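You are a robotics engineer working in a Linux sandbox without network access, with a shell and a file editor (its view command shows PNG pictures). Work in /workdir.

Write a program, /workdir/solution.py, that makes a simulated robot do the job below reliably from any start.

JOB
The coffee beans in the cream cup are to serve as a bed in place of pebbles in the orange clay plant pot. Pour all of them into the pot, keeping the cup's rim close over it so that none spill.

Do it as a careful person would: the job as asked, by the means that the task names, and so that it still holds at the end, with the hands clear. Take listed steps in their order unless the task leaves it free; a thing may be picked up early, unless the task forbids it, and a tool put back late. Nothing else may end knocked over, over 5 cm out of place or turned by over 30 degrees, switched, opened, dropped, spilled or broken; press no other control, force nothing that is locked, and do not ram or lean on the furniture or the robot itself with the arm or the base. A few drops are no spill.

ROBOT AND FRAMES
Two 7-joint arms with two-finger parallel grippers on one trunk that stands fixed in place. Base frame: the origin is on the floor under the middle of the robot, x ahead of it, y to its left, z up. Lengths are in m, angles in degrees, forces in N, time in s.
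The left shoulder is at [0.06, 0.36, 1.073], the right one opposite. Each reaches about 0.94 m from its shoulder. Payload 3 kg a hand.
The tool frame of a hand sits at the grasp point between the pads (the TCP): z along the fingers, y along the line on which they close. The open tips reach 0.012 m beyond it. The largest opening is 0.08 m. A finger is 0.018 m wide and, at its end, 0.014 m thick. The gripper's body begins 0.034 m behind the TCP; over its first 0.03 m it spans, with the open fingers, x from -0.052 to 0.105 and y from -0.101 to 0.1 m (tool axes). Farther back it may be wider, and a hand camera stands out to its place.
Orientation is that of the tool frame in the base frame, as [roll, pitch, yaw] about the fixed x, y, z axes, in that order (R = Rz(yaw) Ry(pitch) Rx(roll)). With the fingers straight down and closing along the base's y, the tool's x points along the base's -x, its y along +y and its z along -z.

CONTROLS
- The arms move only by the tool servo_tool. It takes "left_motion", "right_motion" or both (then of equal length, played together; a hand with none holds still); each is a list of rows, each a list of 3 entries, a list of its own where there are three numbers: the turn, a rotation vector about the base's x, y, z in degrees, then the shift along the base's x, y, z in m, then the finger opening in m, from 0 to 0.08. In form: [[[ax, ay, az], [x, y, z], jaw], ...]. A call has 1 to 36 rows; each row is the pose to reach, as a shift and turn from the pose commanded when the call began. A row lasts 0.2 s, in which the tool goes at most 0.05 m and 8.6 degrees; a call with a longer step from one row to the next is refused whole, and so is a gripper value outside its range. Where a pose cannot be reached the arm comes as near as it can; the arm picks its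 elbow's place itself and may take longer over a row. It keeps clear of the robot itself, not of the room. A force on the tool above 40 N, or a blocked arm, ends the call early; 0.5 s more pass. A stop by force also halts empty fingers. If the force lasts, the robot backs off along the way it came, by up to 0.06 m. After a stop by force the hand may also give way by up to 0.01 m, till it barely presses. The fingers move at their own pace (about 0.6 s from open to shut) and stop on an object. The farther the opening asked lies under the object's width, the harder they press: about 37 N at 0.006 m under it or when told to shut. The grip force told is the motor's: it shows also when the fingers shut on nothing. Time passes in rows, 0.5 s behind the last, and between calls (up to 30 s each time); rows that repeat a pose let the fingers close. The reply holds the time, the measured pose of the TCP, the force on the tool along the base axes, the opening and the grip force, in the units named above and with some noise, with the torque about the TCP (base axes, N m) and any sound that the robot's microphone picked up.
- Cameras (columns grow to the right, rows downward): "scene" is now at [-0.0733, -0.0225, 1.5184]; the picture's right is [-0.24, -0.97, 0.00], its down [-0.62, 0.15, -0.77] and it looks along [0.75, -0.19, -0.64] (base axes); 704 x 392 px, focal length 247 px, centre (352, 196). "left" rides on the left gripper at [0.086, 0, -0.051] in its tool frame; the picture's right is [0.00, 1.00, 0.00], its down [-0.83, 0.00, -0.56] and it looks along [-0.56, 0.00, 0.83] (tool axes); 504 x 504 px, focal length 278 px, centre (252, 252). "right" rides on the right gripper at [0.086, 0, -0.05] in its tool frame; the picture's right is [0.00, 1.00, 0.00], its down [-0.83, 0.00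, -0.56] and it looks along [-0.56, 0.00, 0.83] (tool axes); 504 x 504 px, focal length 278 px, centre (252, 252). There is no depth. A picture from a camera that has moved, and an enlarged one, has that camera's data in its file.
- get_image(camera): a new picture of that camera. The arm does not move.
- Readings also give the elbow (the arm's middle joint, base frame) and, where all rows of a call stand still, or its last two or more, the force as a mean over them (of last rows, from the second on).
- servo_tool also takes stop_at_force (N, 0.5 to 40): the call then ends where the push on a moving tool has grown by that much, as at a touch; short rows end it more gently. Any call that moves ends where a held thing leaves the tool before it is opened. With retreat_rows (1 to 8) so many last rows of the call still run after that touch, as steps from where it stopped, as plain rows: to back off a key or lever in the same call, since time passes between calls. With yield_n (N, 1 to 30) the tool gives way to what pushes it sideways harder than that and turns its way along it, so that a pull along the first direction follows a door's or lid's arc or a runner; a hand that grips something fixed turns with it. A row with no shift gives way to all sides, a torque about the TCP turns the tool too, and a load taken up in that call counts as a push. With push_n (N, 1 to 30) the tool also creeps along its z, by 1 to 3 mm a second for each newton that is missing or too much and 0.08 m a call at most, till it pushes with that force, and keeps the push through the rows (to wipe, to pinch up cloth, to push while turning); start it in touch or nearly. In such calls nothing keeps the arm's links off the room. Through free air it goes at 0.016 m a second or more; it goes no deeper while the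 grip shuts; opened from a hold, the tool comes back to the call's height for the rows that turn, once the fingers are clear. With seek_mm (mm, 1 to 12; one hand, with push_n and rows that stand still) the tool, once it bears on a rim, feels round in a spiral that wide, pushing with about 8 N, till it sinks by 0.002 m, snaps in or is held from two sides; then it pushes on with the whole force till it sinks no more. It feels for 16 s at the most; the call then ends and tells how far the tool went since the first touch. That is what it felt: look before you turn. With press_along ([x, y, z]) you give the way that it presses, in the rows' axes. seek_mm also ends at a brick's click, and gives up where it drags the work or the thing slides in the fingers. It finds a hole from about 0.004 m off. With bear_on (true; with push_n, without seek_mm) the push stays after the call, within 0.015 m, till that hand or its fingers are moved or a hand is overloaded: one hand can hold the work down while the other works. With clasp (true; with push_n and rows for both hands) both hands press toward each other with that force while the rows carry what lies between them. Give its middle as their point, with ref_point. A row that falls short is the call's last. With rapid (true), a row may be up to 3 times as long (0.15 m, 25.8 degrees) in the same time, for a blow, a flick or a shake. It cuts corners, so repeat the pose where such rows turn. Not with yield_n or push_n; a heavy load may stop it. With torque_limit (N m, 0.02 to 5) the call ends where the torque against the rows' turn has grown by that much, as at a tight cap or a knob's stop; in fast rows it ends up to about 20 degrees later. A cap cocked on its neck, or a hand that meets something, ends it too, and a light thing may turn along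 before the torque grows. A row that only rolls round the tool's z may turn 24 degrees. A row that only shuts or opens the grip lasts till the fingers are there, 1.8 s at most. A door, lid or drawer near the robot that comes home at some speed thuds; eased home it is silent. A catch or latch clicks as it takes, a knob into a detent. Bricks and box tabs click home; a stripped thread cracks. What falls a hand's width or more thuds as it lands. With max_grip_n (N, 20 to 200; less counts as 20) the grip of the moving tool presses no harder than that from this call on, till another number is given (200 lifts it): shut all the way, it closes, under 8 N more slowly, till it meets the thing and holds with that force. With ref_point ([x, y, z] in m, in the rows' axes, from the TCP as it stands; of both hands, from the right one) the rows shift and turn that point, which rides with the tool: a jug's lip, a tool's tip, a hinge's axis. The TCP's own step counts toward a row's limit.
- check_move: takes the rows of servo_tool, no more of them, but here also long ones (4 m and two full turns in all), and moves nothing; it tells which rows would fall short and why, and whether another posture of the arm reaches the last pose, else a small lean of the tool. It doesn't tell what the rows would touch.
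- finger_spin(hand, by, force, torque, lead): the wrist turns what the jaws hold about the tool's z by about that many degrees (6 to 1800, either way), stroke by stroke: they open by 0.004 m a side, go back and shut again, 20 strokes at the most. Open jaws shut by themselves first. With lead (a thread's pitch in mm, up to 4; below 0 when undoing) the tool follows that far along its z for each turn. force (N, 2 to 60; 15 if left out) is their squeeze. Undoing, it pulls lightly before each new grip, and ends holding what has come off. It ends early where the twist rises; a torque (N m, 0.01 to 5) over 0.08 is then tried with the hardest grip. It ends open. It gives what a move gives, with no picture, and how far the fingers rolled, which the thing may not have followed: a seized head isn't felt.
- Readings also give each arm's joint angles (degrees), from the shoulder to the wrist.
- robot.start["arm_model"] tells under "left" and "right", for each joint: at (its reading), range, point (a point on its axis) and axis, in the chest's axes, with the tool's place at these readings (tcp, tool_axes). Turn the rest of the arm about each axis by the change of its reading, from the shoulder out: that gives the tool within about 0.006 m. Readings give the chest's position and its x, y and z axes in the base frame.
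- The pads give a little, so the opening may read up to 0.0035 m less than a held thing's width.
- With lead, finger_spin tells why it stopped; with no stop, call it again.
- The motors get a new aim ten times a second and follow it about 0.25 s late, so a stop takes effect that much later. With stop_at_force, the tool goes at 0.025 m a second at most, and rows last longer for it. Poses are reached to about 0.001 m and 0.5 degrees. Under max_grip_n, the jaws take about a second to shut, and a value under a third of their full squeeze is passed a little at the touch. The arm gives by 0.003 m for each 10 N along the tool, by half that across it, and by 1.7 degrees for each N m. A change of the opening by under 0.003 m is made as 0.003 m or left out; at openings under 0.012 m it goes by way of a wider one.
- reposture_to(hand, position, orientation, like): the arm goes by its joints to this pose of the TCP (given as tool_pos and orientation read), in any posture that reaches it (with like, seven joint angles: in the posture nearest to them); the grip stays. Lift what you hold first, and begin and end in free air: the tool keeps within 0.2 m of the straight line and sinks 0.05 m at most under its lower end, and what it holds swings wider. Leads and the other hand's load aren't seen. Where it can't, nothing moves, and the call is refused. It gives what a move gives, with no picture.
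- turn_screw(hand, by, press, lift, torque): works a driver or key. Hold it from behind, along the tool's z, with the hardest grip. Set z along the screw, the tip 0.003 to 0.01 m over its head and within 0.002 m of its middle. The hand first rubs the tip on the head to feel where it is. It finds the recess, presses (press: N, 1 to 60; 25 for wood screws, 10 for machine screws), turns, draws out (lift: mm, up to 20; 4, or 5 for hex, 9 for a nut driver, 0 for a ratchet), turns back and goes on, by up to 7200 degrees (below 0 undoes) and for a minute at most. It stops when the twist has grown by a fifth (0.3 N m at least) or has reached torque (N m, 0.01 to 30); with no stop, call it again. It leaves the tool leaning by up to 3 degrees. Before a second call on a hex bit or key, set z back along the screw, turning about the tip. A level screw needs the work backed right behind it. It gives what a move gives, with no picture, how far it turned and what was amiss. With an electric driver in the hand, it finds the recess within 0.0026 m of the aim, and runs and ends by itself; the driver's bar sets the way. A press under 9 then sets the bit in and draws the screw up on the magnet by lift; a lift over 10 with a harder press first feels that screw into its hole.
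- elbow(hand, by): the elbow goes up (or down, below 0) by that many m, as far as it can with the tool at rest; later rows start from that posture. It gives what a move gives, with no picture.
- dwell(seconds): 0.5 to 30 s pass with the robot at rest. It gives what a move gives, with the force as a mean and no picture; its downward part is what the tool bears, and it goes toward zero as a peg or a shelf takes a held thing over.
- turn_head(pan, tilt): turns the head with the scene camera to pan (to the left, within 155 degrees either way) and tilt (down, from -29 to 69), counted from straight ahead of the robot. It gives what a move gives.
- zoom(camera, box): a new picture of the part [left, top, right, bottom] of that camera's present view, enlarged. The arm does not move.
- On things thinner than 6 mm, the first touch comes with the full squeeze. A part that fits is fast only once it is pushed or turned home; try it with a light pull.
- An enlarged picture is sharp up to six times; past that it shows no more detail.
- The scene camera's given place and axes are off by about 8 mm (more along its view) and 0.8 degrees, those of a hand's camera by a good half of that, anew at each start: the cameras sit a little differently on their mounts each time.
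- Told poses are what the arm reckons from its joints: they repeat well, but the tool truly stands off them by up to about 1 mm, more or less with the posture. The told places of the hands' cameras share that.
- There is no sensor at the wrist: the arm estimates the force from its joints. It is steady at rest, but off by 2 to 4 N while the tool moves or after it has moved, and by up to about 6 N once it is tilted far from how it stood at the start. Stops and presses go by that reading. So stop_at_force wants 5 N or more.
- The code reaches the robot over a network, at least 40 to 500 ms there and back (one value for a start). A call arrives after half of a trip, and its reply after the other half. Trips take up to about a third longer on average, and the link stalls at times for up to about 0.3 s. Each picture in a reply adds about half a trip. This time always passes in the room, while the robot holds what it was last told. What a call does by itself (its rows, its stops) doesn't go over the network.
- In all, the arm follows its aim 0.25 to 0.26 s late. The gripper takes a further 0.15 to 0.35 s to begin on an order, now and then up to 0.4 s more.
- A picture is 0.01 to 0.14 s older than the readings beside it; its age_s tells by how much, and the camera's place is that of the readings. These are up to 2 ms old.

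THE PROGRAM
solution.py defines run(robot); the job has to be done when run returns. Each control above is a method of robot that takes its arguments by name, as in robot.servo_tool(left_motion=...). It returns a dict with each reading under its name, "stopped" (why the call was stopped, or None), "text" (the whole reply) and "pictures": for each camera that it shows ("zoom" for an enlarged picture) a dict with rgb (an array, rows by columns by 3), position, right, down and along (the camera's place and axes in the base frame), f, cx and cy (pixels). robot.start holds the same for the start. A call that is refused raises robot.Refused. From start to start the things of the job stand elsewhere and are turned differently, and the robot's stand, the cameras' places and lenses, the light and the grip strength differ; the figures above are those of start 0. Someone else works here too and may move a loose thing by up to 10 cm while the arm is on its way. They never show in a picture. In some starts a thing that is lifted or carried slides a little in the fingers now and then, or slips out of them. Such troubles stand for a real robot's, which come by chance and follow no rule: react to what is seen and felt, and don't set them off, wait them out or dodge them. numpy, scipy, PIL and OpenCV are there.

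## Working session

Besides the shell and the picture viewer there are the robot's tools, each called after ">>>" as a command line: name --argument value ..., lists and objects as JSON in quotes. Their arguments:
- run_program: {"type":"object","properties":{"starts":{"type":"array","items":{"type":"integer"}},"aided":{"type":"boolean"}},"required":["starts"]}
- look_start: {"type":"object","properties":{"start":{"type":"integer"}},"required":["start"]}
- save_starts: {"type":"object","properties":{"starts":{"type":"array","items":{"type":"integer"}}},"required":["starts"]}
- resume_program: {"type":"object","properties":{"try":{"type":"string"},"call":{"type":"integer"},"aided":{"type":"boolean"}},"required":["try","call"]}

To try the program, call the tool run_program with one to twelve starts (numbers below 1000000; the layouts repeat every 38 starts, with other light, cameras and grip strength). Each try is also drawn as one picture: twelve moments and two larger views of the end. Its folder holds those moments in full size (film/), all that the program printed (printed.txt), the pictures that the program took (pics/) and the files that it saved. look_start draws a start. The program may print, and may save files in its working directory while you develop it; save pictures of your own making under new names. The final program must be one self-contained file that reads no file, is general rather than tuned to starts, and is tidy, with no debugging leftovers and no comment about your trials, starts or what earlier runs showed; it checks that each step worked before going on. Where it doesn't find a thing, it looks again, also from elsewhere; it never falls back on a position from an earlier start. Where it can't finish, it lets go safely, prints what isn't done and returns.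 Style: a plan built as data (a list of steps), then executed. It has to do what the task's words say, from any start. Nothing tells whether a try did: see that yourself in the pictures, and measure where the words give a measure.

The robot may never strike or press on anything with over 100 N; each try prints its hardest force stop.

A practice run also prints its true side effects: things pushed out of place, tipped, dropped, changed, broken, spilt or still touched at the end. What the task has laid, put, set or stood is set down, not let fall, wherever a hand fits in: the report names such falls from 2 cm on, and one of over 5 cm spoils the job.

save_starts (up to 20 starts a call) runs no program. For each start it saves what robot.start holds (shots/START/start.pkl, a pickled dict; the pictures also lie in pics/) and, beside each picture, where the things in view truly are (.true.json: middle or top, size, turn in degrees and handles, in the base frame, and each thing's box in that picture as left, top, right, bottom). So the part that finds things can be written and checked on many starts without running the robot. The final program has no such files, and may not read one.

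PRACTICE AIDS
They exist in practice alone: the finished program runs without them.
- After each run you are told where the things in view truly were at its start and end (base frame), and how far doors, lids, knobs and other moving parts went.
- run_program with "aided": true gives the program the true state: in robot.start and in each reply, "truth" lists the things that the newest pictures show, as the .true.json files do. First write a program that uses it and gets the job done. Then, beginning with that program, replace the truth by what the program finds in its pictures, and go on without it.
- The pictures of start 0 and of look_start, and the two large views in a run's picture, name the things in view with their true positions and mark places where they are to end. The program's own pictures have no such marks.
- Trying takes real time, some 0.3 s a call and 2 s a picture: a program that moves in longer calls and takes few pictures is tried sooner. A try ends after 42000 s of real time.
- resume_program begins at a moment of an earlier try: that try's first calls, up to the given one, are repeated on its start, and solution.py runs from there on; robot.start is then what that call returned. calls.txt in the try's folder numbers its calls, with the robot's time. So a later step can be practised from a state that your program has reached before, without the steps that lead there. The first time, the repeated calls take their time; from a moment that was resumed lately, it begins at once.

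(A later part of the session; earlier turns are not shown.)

>>> run_program --starts '[44,49,54,55,65,59]'

```text
start 44: the program ran to its end; ended at 103 s after 52 calls; force stops 0; side effects: none; picture: runs/008_start44/film.png
truly, at the start (base frame, m): coffee bean cup middle [0.909, -0.006, 1.0], turned -149.0 degrees; clay pot middle [0.689, -0.08, 1.004], turned 5.0 degrees; spacers drawer middle [0.665, 0.422, 1.312], slid to 0.0 (shut 0.0, open 0.11); lags drawer middle [0.665, 0.422, 1.37], slid to 0.0 (shut 0.0, open 0.11); o-rings drawer middle [0.724, 0.363, 1.312], slid to 0.0 (shut 0.0, open 0.11); green anchors drawer middle [0.665, 0.422, 1.254], slid to 0.0 (shut 0.0, open 0.11); red wire nuts drawer middle [0.665, 0.422, 1.428], slid to 0.0 (shut 0.0, open 0.11); grommets drawer middle [0.724, 0.363, 1.254], slid to -0.0 (shut 0.0, open 0.11); plugs drawer middle [0.665, 0.422, 1.196], slid to 0.0 (shut 0.0, open 0.11); wire nut middle [0.633, 0.394, 1.139], turned -53.0 degrees; yellow wire nuts drawer middle [0.784, 0.303, 1.312], slid to 0.0 (shut 0.0, open 0.11); wing nuts drawer middle [0.724, 0.363, 1.196], slid to 0.0 (shut 0.0, open 0.11); wall anchor middle [0.686, 0.445, 1.247], turned -42.0 degrees; clips drawer middle [0.784, 0.303, 1.254], slid to 0.0 (shut 0.0, open 0.11); eyes drawer middle [0.784, 0.303, 1.428], slid to 0.0 (shut 0.0, open 0.11); grey wire nuts drawer middle [0.665, 0.422, 1.138], slid to -0.0 (shut 0.0, open 0.11)
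truly, at the end (base frame, m): coffee bean cup middle [0.911, -0.003, 1.0], turned -148.0 degrees; clay pot middle [0.689, -0.08, 1.004], turned 5.0 degrees; red wire nuts drawer middle [0.665, 0.422, 1.428], slid to 0.0 (shut 0.0, open 0.11); lock nuts drawer middle [0.665, 0.422, 1.486], slid to 0.0 (shut 0.0, open 0.11); lags drawer middle [0.665, 0.422, 1.37], slid to 0.0 (shut 0.0, open 0.11); spacers drawer middle [0.665, 0.422, 1.312], slid to 0.0 (shut 0.0, open 0.11); first aid cabinet door middle [0.289, 0.712, 1.48], turned to 0.0 degrees (shut 0.0, open 105.0); green anchors drawer middle [0.665, 0.422, 1.254], slid to 0.0 (shut 0.0, open 0.11); white anchors drawer middle [0.724, 0.363, 1.428], slid to 0.0 (shut 0.0, open 0.11); shims drawer middle [0.724, 0.363, 1.486], slid to 0.0 (shut 0.0, open 0.11); brads drawer middle [0.724, 0.363, 1.37], slid to 0.0 (shut 0.0, open 0.11); o-rings drawer middle [0.724, 0.363, 1.312], slid to 0.0 (shut 0.0, open 0.11); plugs drawer middle [0.665, 0.422, 1.196], slid to 0.0 (shut 0.0, open 0.11); grommets drawer middle [0.724, 0.363, 1.254], slid to -0.0 (shut 0.0, open 0.11); grey wire nuts drawer middle [0.665, 0.422, 1.138], slid to -0.0 (shut 0.0, open 0.11); eyes drawer middle [0.784, 0.303, 1.428], slid to 0.0 (shut 0.0, open 0.11)
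truly, parts that move: spacers drawer slides from 0 (shut) to 110 (open) mm: 0 at the start, 0 to 0 on the way, 0 at the end; lags drawer slides from 0 (shut) to 110 (open) mm: 0 at the start, 0 to 0 on the way, 0 at the end; o-rings drawer slides from 0 (shut) to 110 (open) mm: 0 at the start, 0 to 0 on the way, 0 at the end; green anchors drawer slides from 0 (shut) to 110 (open) mm: 0 at the start, 0 to 0 on the way, 0 at the end; red wire nuts drawer slides from 0 (shut) to 110 (open) mm: 0 at the start, 0 to 0 on the way, 0 at the end; grommets drawer slides from 0 (shut) to 110 (open) mm: -0 at the start, -0 to -0 on the way, -0 at the end; plugs drawer slides from 0 (shut) to 110 (open) mm: 0 at the start, 0 to 0 on the way, 0 at the end; yellow wire nuts drawer slides from 0 (shut) to 110 (open) mm: 0 at the start, 0 to 0 on the way, 0 at the end
Done: the beans are in the pot and the cup stands empty.

start 49: the program ran to its end; ended at 111 s after 52 calls; force stops 0; side effects: none; picture: runs/008_start49/film.png
truly, at the start (base frame, m): coffee bean cup middle [0.827, 0.098, 1.0], turned 144.0 degrees; clay pot middle [0.648, 0.051, 1.004], turned 124.0 degrees; red wire nuts drawer middle [0.665, 0.422, 1.428], slid to 0.0 (shut 0.0, open 0.11); lags drawer middle [0.665, 0.422, 1.37], slid to 0.0 (shut 0.0, open 0.11); lock nuts drawer middle [0.665, 0.422, 1.486], slid to 0.0 (shut 0.0, open 0.11); brads drawer middle [0.724, 0.362, 1.37], slid to 0.0 (shut 0.0, open 0.11); spacers drawer middle [0.665, 0.422, 1.312], slid to 0.0 (shut 0.0, open 0.11); o-rings drawer middle [0.724, 0.362, 1.312], slid to 0.0 (shut 0.0, open 0.11); green anchors drawer middle [0.665, 0.422, 1.254], slid to 0.0 (shut 0.0, open 0.11); cotters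 drawer middle [0.784, 0.303, 1.37], slid to 0.0 (shut 0.0, open 0.11); grommets drawer middle [0.724, 0.362, 1.254], slid to -0.0 (shut 0.0, open 0.11); wood plug middle [0.648, 0.413, 1.189], turned -43.0 degrees; yellow wire nuts drawer middle [0.784, 0.303, 1.312], slid to 0.0 (shut 0.0, open 0.11); grommet middle [0.733, 0.368, 1.245], turned -49.0 degrees; plugs drawer middle [0.665, 0.422, 1.196], slid to 0.0 (shut 0.0, open 0.11); wing nuts drawer middle [0.724, 0.362, 1.196], slid to 0.0 (shut 0.0, open 0.11)
truly, at the end (base frame, m): coffee bean cup middle [0.827, 0.097, 1.0], turned 144.0 degrees; clay pot middle [0.648, 0.051, 1.004], turned 124.0 degrees; red wire nuts drawer middle [0.665, 0.422, 1.428], slid to 0.0 (shut 0.0, open 0.11); lock nuts drawer middle [0.665, 0.422, 1.486], slid to 0.0 (shut 0.0, open 0.11); lags drawer middle [0.665, 0.422, 1.37], slid to 0.0 (shut 0.0, open 0.11); spacers drawer middle [0.665, 0.422, 1.312], slid to 0.0 (shut 0.0, open 0.11); first aid cabinet door middle [0.289, 0.712, 1.48], turned to 0.0 degrees (shut 0.0, open 105.0); green anchors drawer middle [0.665, 0.422, 1.254], slid to 0.0 (shut 0.0, open 0.11); white anchors drawer middle [0.724, 0.362, 1.428], slid to 0.0 (shut 0.0, open 0.11); shims drawer middle [0.724, 0.362, 1.486], slid to 0.0 (shut 0.0, open 0.11); brads drawer middle [0.724, 0.362, 1.37], slid to 0.0 (shut 0.0, open 0.11); o-rings drawer middle [0.724, 0.362, 1.312], slid to 0.0 (shut 0.0, open 0.11); plugs drawer middle [0.665, 0.422, 1.196], slid to 0.0 (shut 0.0, open 0.11); grommets drawer middle [0.724, 0.362, 1.254], slid to -0.0 (shut 0.0, open 0.11); grey wire nuts drawer middle [0.665, 0.422, 1.138], slid to -0.0 (shut 0.0, open 0.11); eyes drawer middle [0.784, 0.303, 1.428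], slid to 0.0 (shut 0.0, open 0.11)
truly, parts that move: red wire nuts drawer slides from 0 (shut) to 110 (open) mm: 0 at the start, 0 to 0 on the way, 0 at the end; lags drawer slides from 0 (shut) to 110 (open) mm: 0 at the start, 0 to 0 on the way, 0 at the end; lock nuts drawer slides from 0 (shut) to 110 (open) mm: 0 at the start, 0 to 0 on the way, 0 at the end; brads drawer slides from 0 (shut) to 110 (open) mm: 0 at the start, 0 to 0 on the way, 0 at the end; spacers drawer slides from 0 (shut) to 110 (open) mm: 0 at the start, 0 to 0 on the way, 0 at the end; o-rings drawer slides from 0 (shut) to 110 (open) mm: 0 at the start, 0 to 0 on the way, 0 at the end; green anchors drawer slides from 0 (shut) to 110 (open) mm: 0 at the start, 0 to 0 on the way, 0 at the end; cotters drawer slides from 0 (shut) to 110 (open) mm: 0 at the start, 0 to 0 on the way, 0 at the end
Done: the beans are in the pot and the cup stands empty.

start 54: the program ran to its end; ended at 140 s after 57 calls; force stops 0; side effects: none; picture: runs/008_start54/film.png
truly, at the start (base frame, m): coffee bean cup middle [0.757, -0.052, 1.0], turned 175.0 degrees; clay pot middle [0.844, 0.153, 1.004], turned -135.0 degrees; lags drawer middle [0.7, 0.457, 1.37], slid to 0.0 (shut 0.0, open 0.11); red wire nuts drawer middle [0.7, 0.457, 1.428], slid to 0.0 (shut 0.0, open 0.11); spacers drawer middle [0.7, 0.457, 1.312], slid to 0.0 (shut 0.0, open 0.11); brads drawer middle [0.76, 0.398, 1.37], slid to 0.0 (shut 0.0, open 0.11); lock nuts drawer middle [0.7, 0.457, 1.486], slid to 0.0 (shut 0.0, open 0.11); o-rings drawer middle [0.76, 0.398, 1.312], slid to 0.0 (shut 0.0, open 0.11); green anchors drawer middle [0.7, 0.457, 1.254], slid to 0.0 (shut 0.0, open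 0.11); grommets drawer middle [0.76, 0.398, 1.254], slid to -0.0 (shut 0.0, open 0.11); yellow wire nuts drawer middle [0.819, 0.338, 1.312], slid to 0.0 (shut 0.0, open 0.11); plugs drawer middle [0.7, 0.457, 1.196], slid to 0.0 (shut 0.0, open 0.11); wing nuts drawer middle [0.76, 0.398, 1.196], slid to 0.0 (shut 0.0, open 0.11); wall anchor middle [0.721, 0.481, 1.247], turned -42.0 degrees; clips drawer middle [0.819, 0.338, 1.254], slid to 0.0 (shut 0.0, open 0.11); cabinet green can middle [0.57, 0.404, 1.022], turned -64.0 degrees
truly, at the end (base frame, m): coffee bean cup middle [0.756, -0.054, 1.0], turned 176.0 degrees; clay pot middle [0.844, 0.153, 1.004], turned -135.0 degrees; red wire nuts drawer middle [0.7, 0.457, 1.428], slid to 0.0 (shut 0.0, open 0.11); lock nuts drawer middle [0.7, 0.457, 1.486], slid to 0.0 (shut 0.0, open 0.11); lags drawer middle [0.7, 0.457, 1.37], slid to 0.0 (shut 0.0, open 0.11); first aid cabinet door middle [0.324, 0.748, 1.48], turned to 0.0 degrees (shut 0.0, open 105.0); spacers drawer middle [0.7, 0.457, 1.312], slid to 0.0 (shut 0.0, open 0.11); green anchors drawer middle [0.7, 0.457, 1.254], slid to 0.0 (shut 0.0, open 0.11); white anchors drawer middle [0.76, 0.398, 1.428], slid to 0.0 (shut 0.0, open 0.11); shims drawer middle [0.76, 0.398, 1.486], slid to 0.0 (shut 0.0, open 0.11); brads drawer middle [0.76, 0.398, 1.37], slid to 0.0 (shut 0.0, open 0.11); o-rings drawer middle [0.76, 0.398, 1.312], slid to 0.0 (shut 0.0, open 0.11); plugs drawer middle [0.7, 0.457, 1.196], slid to 0.0 (shut 0.0, open 0.11)
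truly, parts that move: lags drawer slides from 0 (shut) to 110 (open) mm: 0 at the start, 0 to 0 on the way, 0 at the end; red wire nuts drawer slides from 0 (shut) to 110 (open) mm: 0 at the start, 0 to 0 on the way, 0 at the end; spacers drawer slides from 0 (shut) to 110 (open) mm: 0 at the start, 0 to 0 on the way, 0 at the end; brads drawer slides from 0 (shut) to 110 (open) mm: 0 at the start, 0 to 0 on the way, 0 at the end; lock nuts drawer slides from 0 (shut) to 110 (open) mm: 0 at the start, 0 to 0 on the way, 0 at the end; o-rings drawer slides from 0 (shut) to 110 (open) mm: 0 at the start, 0 to 0 on the way, 0 at the end; green anchors drawer slides from 0 (shut) to 110 (open) mm: 0 at the start, 0 to 0 on the way, 0 at the end; grommets drawer slides from 0 (shut) to 110 (open) mm: -0 at the start, -0 to -0 on the way, -0 at the end
Done: the beans are in the pot and the cup stands empty.

start 55: the program ran to its end; ended at 510 s after 234 calls; force stops 0; side effects: none; picture: runs/008_start55/film.png
truly, at the start (base frame, m): coffee bean cup middle [0.835, -0.1, 1.0], turned -170.0 degrees; clay pot middle [0.902, 0.021, 1.004], turned -52.0 degrees; red wire nuts drawer middle [0.7, 0.457, 1.428], slid to 0.0 (shut 0.0, open 0.11); lags drawer middle [0.7, 0.457, 1.37], slid to 0.0 (shut 0.0, open 0.11)
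truly, at the end (base frame, m): coffee bean cup middle [0.811, -0.085, 1.0], turned -170.0 degrees; clay pot middle [0.902, 0.021, 1.004], turned -52.0 degrees; red wire nuts drawer middle [0.7, 0.457, 1.428], slid to 0.0 (shut 0.0, open 0.11); lock nuts drawer middle [0.7, 0.457, 1.486], slid to 0.0 (shut 0.0, open 0.11); lags drawer middle [0.7, 0.457, 1.37], slid to 0.0 (shut 0.0, open 0.11); first aid cabinet door middle [0.324, 0.748, 1.48], turned to 0.0 degrees (shut 0.0, open 105.0); spacers drawer middle [0.7, 0.457, 1.312], slid to 0.0 (shut 0.0, open 0.11); green anchors drawer middle [0.7, 0.457, 1.254], slid to 0.0 (shut 0.0, open 0.11); white anchors drawer middle [0.76, 0.398, 1.428], slid to 0.0 (shut 0.0, open 0.11); shims drawer middle [0.76, 0.398, 1.486], slid to 0.0 (shut 0.0, open 0.11); brads drawer middle [0.76, 0.398, 1.37], slid to 0.0 (shut 0.0, open 0.11); o-rings drawer middle [0.76, 0.398, 1.312], slid to 0.0 (shut 0.0, open 0.11); plugs drawer middle [0.7, 0.457, 1.196], slid to 0.0 (shut 0.0, open 0.11)
truly, parts that move: red wire nuts drawer slides from 0 (shut) to 110 (open) mm: 0 at the start, 0 to 0 on the way, 0 at the end; lags drawer slides from 0 (shut) to 110 (open) mm: 0 at the start, 0 to 0 on the way, 0 at the end; lock nuts drawer slides from 0 (shut) to 110 (open) mm: 0 at the start, 0 to 0 on the way, 0 at the end; first aid cabinet door turns from 0 (shut) to 105 (open) degrees: 0 at the start, 0 to 0 on the way, 0 at the end; spacers drawer slides from 0 (shut) to 110 (open) mm: 0 at the start, 0 to 0 on the way, 0 at the end; green anchors drawer slides from 0 (shut) to 110 (open) mm: 0 at the start, 0 to 0 on the way, 0 at the end; brads drawer slides from 0 (shut) to 110 (open) mm: 0 at the start, 0 to 0 on the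 way, 0 at the end; o-rings drawer slides from 0 (shut) to 110 (open) mm: 0 at the start, 0 to 0 on the way, 0 at the end
Could not pour out the beans: the pot is not under the cup.
Could not pour out the beans: the pot is not under the cup.
Could not pour out the beans: the pot is not under the cup.
Could not pour out the beans: the pot is not under the cup.
Done: the beans are in the pot and the cup stands empty.

start 65: the program ran to its end; ended at 650 s after 273 calls; force stops 0; side effects: none; picture: runs/008_start65/film.png
truly, at the start (base frame, m): coffee bean cup middle [0.622, 0.05, 1.0], turned -45.0 degrees; clay pot middle [0.863, 0.057, 1.004], turned 82.0 degrees; lags drawer middle [0.665, 0.422, 1.37], slid to 0.0 (shut 0.0, open 0.11); red wire nuts drawer middle [0.665, 0.422, 1.428], slid to 0.0 (shut 0.0, open 0.11); brads drawer middle [0.724, 0.363, 1.37], slid to 0.0 (shut 0.0, open 0.11); spacers drawer middle [0.665, 0.422, 1.312], slid to 0.0 (shut 0.0, open 0.11); o-rings drawer middle [0.724, 0.363, 1.312], slid to 0.0 (shut 0.0, open 0.11); lock nuts drawer middle [0.665, 0.422, 1.486], slid to 0.0 (shut 0.0, open 0.11); shims drawer middle [0.724, 0.363, 1.486], slid to 0.0 (shut 0.0, open 0.11); green anchors drawer middle [0.665, 0.422, 1.254], slid to 0.0 (shut 0.0, open 0.11); grommets drawer middle [0.724, 0.363, 1.254], slid to -0.0 (shut 0.0, open 0.11); yellow wire nuts drawer middle [0.784, 0.303, 1.312], slid to 0.0 (shut 0.0, open 0.11); plugs drawer middle [0.665, 0.422, 1.196], slid to 0.0 (shut 0.0, open 0.11); clips drawer middle [0.784, 0.303, 1.254], slid to 0.0 (shut 0.0, open 0.11); wing nuts drawer middle [0.724, 0.363, 1.196], slid to 0.0 (shut 0.0, open 0.11); wall anchor middle [0.686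, 0.445, 1.247], turned -42.0 degrees
truly, at the end (base frame, m): coffee bean cup middle [0.605, -0.028, 1.0], turned -91.0 degrees; clay pot middle [0.863, 0.057, 1.004], turned 82.0 degrees; red wire nuts drawer middle [0.665, 0.422, 1.428], slid to 0.0 (shut 0.0, open 0.11); lock nuts drawer middle [0.665, 0.422, 1.486], slid to 0.0 (shut 0.0, open 0.11); lags drawer middle [0.665, 0.422, 1.37], slid to 0.0 (shut 0.0, open 0.11); spacers drawer middle [0.665, 0.422, 1.312], slid to 0.0 (shut 0.0, open 0.11); first aid cabinet door middle [0.289, 0.712, 1.48], turned to 0.0 degrees (shut 0.0, open 105.0); green anchors drawer middle [0.665, 0.422, 1.254], slid to 0.0 (shut 0.0, open 0.11); white anchors drawer middle [0.724, 0.363, 1.428], slid to 0.0 (shut 0.0, open 0.11); shims drawer middle [0.724, 0.363, 1.486], slid to 0.0 (shut 0.0, open 0.11); brads drawer middle [0.724, 0.363, 1.37], slid to 0.0 (shut 0.0, open 0.11); o-rings drawer middle [0.724, 0.363, 1.312], slid to 0.0 (shut 0.0, open 0.11); plugs drawer middle [0.665, 0.422, 1.196], slid to 0.0 (shut 0.0, open 0.11); grommets drawer middle [0.724, 0.363, 1.254], slid to -0.0 (shut 0.0, open 0.11); grey wire nuts drawer middle [0.665, 0.422, 1.138], slid to -0.0 (shut 0.0, open 0.11); eyes drawer middle [0.784, 0.303, 1.428], slid to 0.0 (shut 0.0, open 0.11)
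truly, parts that move: lags drawer slides from 0 (shut) to 110 (open) mm: 0 at the start, 0 to 0 on the way, 0 at the end; red wire nuts drawer slides from 0 (shut) to 110 (open) mm: 0 at the start, 0 to 0 on the way, 0 at the end; brads drawer slides from 0 (shut) to 110 (open) mm: 0 at the start, 0 to 0 on the way, 0 at the end; spacers drawer slides from 0 (shut) to 110 (open) mm: 0 at the start, 0 to 0 on the way, 0 at the end; o-rings drawer slides from 0 (shut) to 110 (open) mm: 0 at the start, 0 to 0 on the way, 0 at the end; lock nuts drawer slides from 0 (shut) to 110 (open) mm: 0 at the start, 0 to 0 on the way, 0 at the end; shims drawer slides from 0 (shut) to 110 (open) mm: 0 at the start, 0 to 0 on the way, 0 at the end; green anchors drawer slides from 0 (shut) to 110 (open) mm: 0 at the start, 0 to 0 on the way, 0 at the end
Could not pour out the beans: the pot is not under the cup.
Could not lift the cup: the cup has slid in the fingers.
Could not pour out the beans: beans stay in the cup.
Could not lift the cup: stopped in row 7 (left hand): the held thing left the tool; the commanded pose is now the measured one.
Could not lift the cup: the cup has slid in the fingers.
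Could not lift the cup: stopped in row 9 (left hand): the held thing left the tool; the commanded pose is now the measured one.
Could not lift the cup: stopped in row 4 (left hand): the held thing left the tool; the commanded pose is now the measured one.
Not done: the beans are not all in the pot.

start 59: the program ran to its end; ended at 106 s after 52 calls; force stops 0; side effects: none; picture: runs/008_start59/film.png
truly, at the start (base frame, m): coffee bean cup middle [0.877, 0.051, 1.0], turned -130.0 degrees; clay pot middle [0.578, 0.008, 1.004], turned 140.0 degrees; spacers drawer middle [0.665, 0.422, 1.312], slid to 0.0 (shut 0.0, open 0.11); green anchors drawer middle [0.665, 0.422, 1.254], slid to 0.0 (shut 0.0, open 0.11); o-rings drawer middle [0.724, 0.362, 1.312], slid to 0.0 (shut 0.0, open 0.11); grommets drawer middle [0.724, 0.362, 1.254], slid to -0.0 (shut 0.0, open 0.11); plugs drawer middle [0.665, 0.422, 1.196], slid to 0.0 (shut 0.0, open 0.11); wall anchor middle [0.686, 0.445, 1.247], turned -42.0 degrees; wing nuts drawer middle [0.724, 0.362, 1.196], slid to 0.0 (shut 0.0, open 0.11); cabinet green can middle [0.543, 0.314, 1.022], turned -64.0 degrees; yellow wire nuts drawer middle [0.784, 0.303, 1.312], slid to 0.0 (shut 0.0, open 0.11); grey wire nuts drawer middle [0.665, 0.422, 1.138], slid to -0.0 (shut 0.0, open 0.11); clips drawer middle [0.784, 0.303, 1.254], slid to 0.0 (shut 0.0, open 0.11); toggles drawer middle [0.724, 0.362, 1.138], slid to 0.0 (shut 0.0, open 0.11); bumpers drawer middle [0.784, 0.303, 1.196], slid to -0.0 (shut 0.0, open 0.11); wood putty tub middle [0.631, 0.223, 0.997], turned -38.0 degrees
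truly, at the end (base frame, m): coffee bean cup middle [0.879, 0.057, 1.0], turned -128.0 degrees; clay pot middle [0.578, 0.008, 1.004], turned 140.0 degrees; red wire nuts drawer middle [0.665, 0.422, 1.428], slid to 0.0 (shut 0.0, open 0.11); lock nuts drawer middle [0.665, 0.422, 1.486], slid to 0.0 (shut 0.0, open 0.11); lags drawer middle [0.665, 0.422, 1.37], slid to 0.0 (shut 0.0, open 0.11); spacers drawer middle [0.665, 0.422, 1.312], slid to 0.0 (shut 0.0, open 0.11); first aid cabinet door middle [0.289, 0.712, 1.48], turned to 0.0 degrees (shut 0.0, open 105.0); green anchors drawer middle [0.665, 0.422, 1.254], slid to 0.0 (shut 0.0, open 0.11); white anchors drawer middle [0.724, 0.362, 1.428], slid to 0.0 (shut 0.0, open 0.11); shims drawer middle [0.724, 0.362, 1.486], slid to 0.0 (shut 0.0, open 0.11); brads drawer middle [0.724, 0.362, 1.37], slid to 0.0 (shut 0.0, open 0.11); o-rings drawer middle [0.724, 0.362, 1.312], slid to 0.0 (shut 0.0, open 0.11); plugs drawer middle [0.665, 0.422, 1.196], slid to 0.0 (shut 0.0, open 0.11); grommets drawer middle [0.724, 0.362, 1.254], slid to -0.0 (shut 0.0, open 0.11); grey wire nuts drawer middle [0.665, 0.422, 1.138], slid to -0.0 (shut 0.0, open 0.11); eyes drawer middle [0.784, 0.303, 1.428], slid to 0.0 (shut 0.0, open 0.11)
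truly, parts that move: spacers drawer slides from 0 (shut) to 110 (open) mm: 0 at the start, 0 to 0 on the way, 0 at the end; green anchors drawer slides from 0 (shut) to 110 (open) mm: 0 at the start, 0 to 0 on the way, 0 at the end; o-rings drawer slides from 0 (shut) to 110 (open) mm: 0 at the start, 0 to 0 on the way, 0 at the end; grommets drawer slides from 0 (shut) to 110 (open) mm: -0 at the start, -0 to -0 on the way, -0 at the end; plugs drawer slides from 0 (shut) to 110 (open) mm: 0 at the start, 0 to 0 on the way, 0 at the end; wing nuts drawer slides from 0 (shut) to 110 (open) mm: 0 at the start, 0 to 0 on the way, 0 at the end; yellow wire nuts drawer slides from 0 (shut) to 110 (open) mm: 0 at the start, 0 to 0 on the way, 0 at the end; grey wire nuts drawer slides from 0 (shut) to 110 (open) mm: -0 at the start, -0 to -0 on the way, -0 at the end
Done: the beans are in the pot and the cup stands empty.
```

```bash
cd /workdir; ls; wc -l src/*.py dbg.py; ls runs | tail -20; cat src/a_head.py src/b_arm.py
```

```text
aid_main.py
cat.py
dbg.py
fitik.py
geo.py
kin.py
lib.py
mont.py
offs.pkl
ovl.py
pics
runs
s1.txt
s2.txt
shots
showlog.py
solution.py
src
start0
stats.py
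strip.py
study.py
summ.py
t_col.py
t_fit.py
t_held.py
t_ovl.py
t_pad.py
t_plan.py
t_see.py
t_srch.py
t_top.py
v
  100 src/a_head.py
   98 src/b_arm.py
  310 src/c_plan.py
  351 src/d_see.py
  383 src/e_run.py
   34 dbg.py
 1276 total
005_start0
006_start39
006_start40
006_start41
006_start42
006_start43
006_start46
006_start47
006_start48
006_start51
006_start69
007_start40
007_start41
007_start43
008_start44
008_start49
008_start54
008_start55
008_start59
008_start65
"""Pour the coffee beans from the cream cup into the orange clay pot."""
from dataclasses import dataclass, replace

import cv2
import numpy as np
from scipy import ndimage
from scipy.optimize import least_squares
from scipy.spatial.transform import Rotation

# Sizes of the things (m).
CUP_R, CUP_H = 0.0375, 0.080
POT_R, POT_H = 0.0495, 0.088
TOP_LENGTH, TOP_DEPTH, TOP_HEIGHT = 0.68, 0.46, 0.96      # of the tool chest
# What stands round the chest, as boxes from the middle of its top (along the wall, toward it, up).
FIXTURES = (
    ([-9.0, 0.235, -9.0], [9.0, 9.0, 9.0]),        # back wall
    ([-9.0, -9.0, -9.0], [-0.89, 9.0, 9.0]),       # side wall with its door
    ([-0.26, 0.098, 0.140], [0.28, 9.0, 9.0]),     # drawer cabinet
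    ([-0.23, 0.080, 0.168], [0.25, 9.0, 9.0]),     # its handles
    ([-9.0, 0.070, 0.250], [-0.47, 9.0, 9.0]),     # first aid cabinet
)

HANDS = ("left", "right")
OPEN = 0.08
UP = np.array([0.0, 0.0, 1.0])


class Trouble(Exception):
    """A step did not work."""


# ---------------------------------------------------------------- geometry

def spin(axis, angle):
    """Rotation matrices about a coordinate axis (0, 1, 2) for an array of angles in degrees."""
    angle = np.radians(np.asarray(angle, float))
    i, j = (axis + 1) % 3, (axis + 2) % 3
    turn = np.zeros(angle.shape + (3, 3))
    turn[..., axis, axis] = 1
    turn[..., i, i] = turn[..., j, j] = np.cos(angle)
    turn[..., j, i] = np.sin(angle)
    turn[..., i, j] = -np.sin(angle)
    return turn


def apply(turn, vector):
    return (turn @ np.asarray(vector)[..., None])[..., 0]


def inverse(turn):
    return np.swapaxes(turn, -1, -2)


def unit(vector):
    return vector / np.linalg.norm(vector, axis=-1, keepdims=True)


def bearing(vector):
    return np.degrees(np.arctan2(vector[..., 1], vector[..., 0]))


def circle(radius, count, height=0.0):
    angle = np.arange(count) * 2 * np.pi / count
    return np.stack([radius * np.cos(angle), radius * np.sin(angle), np.full(count, height)], -1)


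def side_grip(heading, slant):
    """Tool axes that point along a heading, slanted down, jaws level and camera on top."""
    level = np.array([[0.0, 0.0, 1.0], [0.0, -1.0, 0.0], [1.0, 0.0, 0.0]])
    return spin(2, heading) @ spin(1, slant) @ level


def turn_vector(start, end):
    """The rotation vector in degrees that turns one set of axes into another."""
    return Rotation.from_matrix(end @ inverse(start)).as_rotvec(degrees=True)


def between(start, end, share):
    """A pose (place, axes) part of the way from one pose to another."""
    turn = Rotation.from_rotvec(share * turn_vector(start[1], end[1]), degrees=True).as_matrix()
    return start[0] + share * (end[0] - start[0]), turn @ start[1]


def apart(first, second):
    """How far two poses lie apart: in m and in degrees."""
    return np.linalg.norm(second[0] - first[0]), np.linalg.norm(turn_vector(first[1], second[1]))


def box_distance(points, low, high):
    gap = np.maximum(np.asarray(low) - points, points - np.asarray(high))
    return np.linalg.norm(np.maximum(gap, 0), axis=-1) + np.minimum(gap.max(-1), 0)


def cylinder_distance(points, rim, radius):
    """Distance from an upright solid cylinder whose top has its middle at rim."""
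    out = np.linalg.norm(points[..., :2] - rim[:2], axis=-1) - radius
    over = points[..., 2] - rim[2]
    return np.hypot(np.maximum(out, 0), np.maximum(over, 0)) + np.minimum(np.maximum(out, over), 0)


# ---------------------------------------------------------------- the arm

def hand_balls():
    """Balls (x, y, z, radius) in the tool frame that cover the open hand and its camera."""
    balls = [(0, y, -0.053, 0.020) for y in np.linspace(-0.085, 0.085, 11)]
    balls += [(0, y, -0.078, 0.030) for y in np.linspace(-0.076, 0.076, 7)]
    for side in (-1, 1):
        balls += [(0, side * 0.046, 0.003, 0.011), (0, side * 0.050, -0.012, 0.011),
                  (0, side * 0.056, -0.027, 0.012), (0, side * 0.065, -0.125, 0.028),
                  (-0.040, side * 0.010, -0.066, 0.016), (-0.040, side * 0.010, -0.088, 0.016)]
    balls += [(0.091, 0, -0.059, 0.020), (0.066, 0, -0.075, 0.011), (0.045, 0, -0.088, 0.011),
              (0, 0, -0.135, 0.046), (0, 0, -0.175, 0.046), (0, 0, -0.210, 0.048), (0, 0, -0.245, 0.048)]
    return np.array(balls)


HAND_BALLS = hand_balls()


class Arm:
    """Kinematics of one arm for whole batches of joint angles (radians)."""

    def __init__(self, start, hand):
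        model = start["arm_model"][hand]
        chest, axes = np.array(start["chest position"]), np.array(start["chest axes"])
        self.hand = hand
        self.home = np.radians(model["at"])
        self.low, self.high = np.radians(model["range"]).T
        self.points = np.array(model["point"]) @ axes + chest
        self.axes = unit(np.array(model["axis"]) @ axes)
        self.tcp = np.array(model["tcp"]) @ axes + chest
        self.tool = Rotation.from_matrix((np.array(model["tool_axes"]) @ axes).T).as_matrix()
        self.shoulder = self.points[0]
        self.side = np.sign(self.shoulder[1])
        self.cross = np.array([np.cross(np.eye(3), axis) for axis in self.axes])
        self.balls = self.link_balls()

    def link_balls(self):
        """For the links from the upper arm to the wrist: joint number -> balls at the home posture."""
        shoulder, upper, elbow, wrist = self.points[[1, 2, 3, 4]]
        along = -self.side * self.axes[4]
        bulge = -self.side * self.axes[5]
        hinge = self.axes[3]
        return {
            2: np.array([[*(shoulder + k * (upper - shoulder)), 0.065] for k in (0.45, 0.75)]
                        + [[*(elbow + k * hinge), 0.06] for k in (-0.06, 0.06)]),
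            3: np.array([[*(wrist - k * along), 0.06] for k in (0.33, 0.27)]),
            4: np.array([[*(wrist - back * along + out * bulge), radius] for back, out, radius in (
                (0.22, 0.0, 0.057), (0.18, 0.05, 0.045), (0.13, 0.08, 0.034), (0.07, 0.09, 0.036),
                (0.0, 0.082, 0.052), (0.0, 0.035, 0.055), (0.0, -0.005, 0.052))]),
            5: np.array([[*((wrist + self.tcp - 0.21 * self.tool[:, 2]) / 2), 0.05]]),
        }

    def forward(self, q):
        """Tool place, tool axes, Jacobian and link balls."""
        turn, shift = np.broadcast_to(np.eye(3), (len(q), 3, 3)), np.zeros((len(q), 3))
        points, axes, balls = [], [], []
        for i, cross in enumerate(self.cross):
            angle = (q[:, i] - self.home[i])[:, None, None]
            points.append(turn @ self.points[i] + shift)
            axes.append(turn @ self.axes[i])
            turn = turn @ (np.eye(3) + np.sin(angle) * cross + (1 - np.cos(angle)) * (cross @ cross))
            shift = points[-1] - turn @ self.points[i]
            if i in self.balls:
                balls.append(self.balls[i][:, :3] @ inverse(turn) + shift[:, None])
        place = turn @ self.tcp + shift
        points, axes = np.stack(points, 1), np.stack(axes, 1)
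        jacobian = inverse(np.concatenate([np.cross(axes, place[:, None] - points), axes], 2))
        return place, turn @ self.tool, jacobian, np.concatenate(balls, 1)

    @property
    def radii(self):
        return np.concatenate([balls[:, 3] for balls in self.balls.values()])

    def all_balls(self, q):
        """Middles and radii of the balls that cover the arm with its hand."""
        place, turn, _, links = self.forward(q)
        hand = HAND_BALLS[:, :3] @ inverse(turn) + place[:, None]
        return np.concatenate([links, hand], 1), np.r_[self.radii, HAND_BALLS[:, 3]]

    def follow(self, q, place, turn, rounds):
        """Reach a pose by the least joint motion, as the robot does; also gives the miss (m) and link balls."""
        for left in range(rounds, -1, -1):
            now, axes, jacobian, balls = self.forward(q)
            twist = 0.5 * np.cross(axes, turn, axis=-2).sum(-1)
            if left == 0:
                off = np.linalg.norm(axes - turn, axis=(-2, -1))
                return q, np.linalg.norm(place - now, axis=-1) + 0.1 * off, balls
            error = np.concatenate([place - now, twist], -1)
            square = jacobian @ inverse(jacobian) + 1e-4 * np.eye(6)
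            step = (inverse(jacobian) @ np.linalg.solve(square, error[..., None]))[..., 0]
            step *= np.minimum(1, 0.6 / (np.abs(step).max(-1, keepdims=True) + 1e-9))
            q = np.clip(q + step, self.low, self.high)

    def spare(self, q):
        """Degrees left to the nearest joint limit."""
        return np.degrees(np.minimum(q - self.low, self.high - q).min(-1))
```

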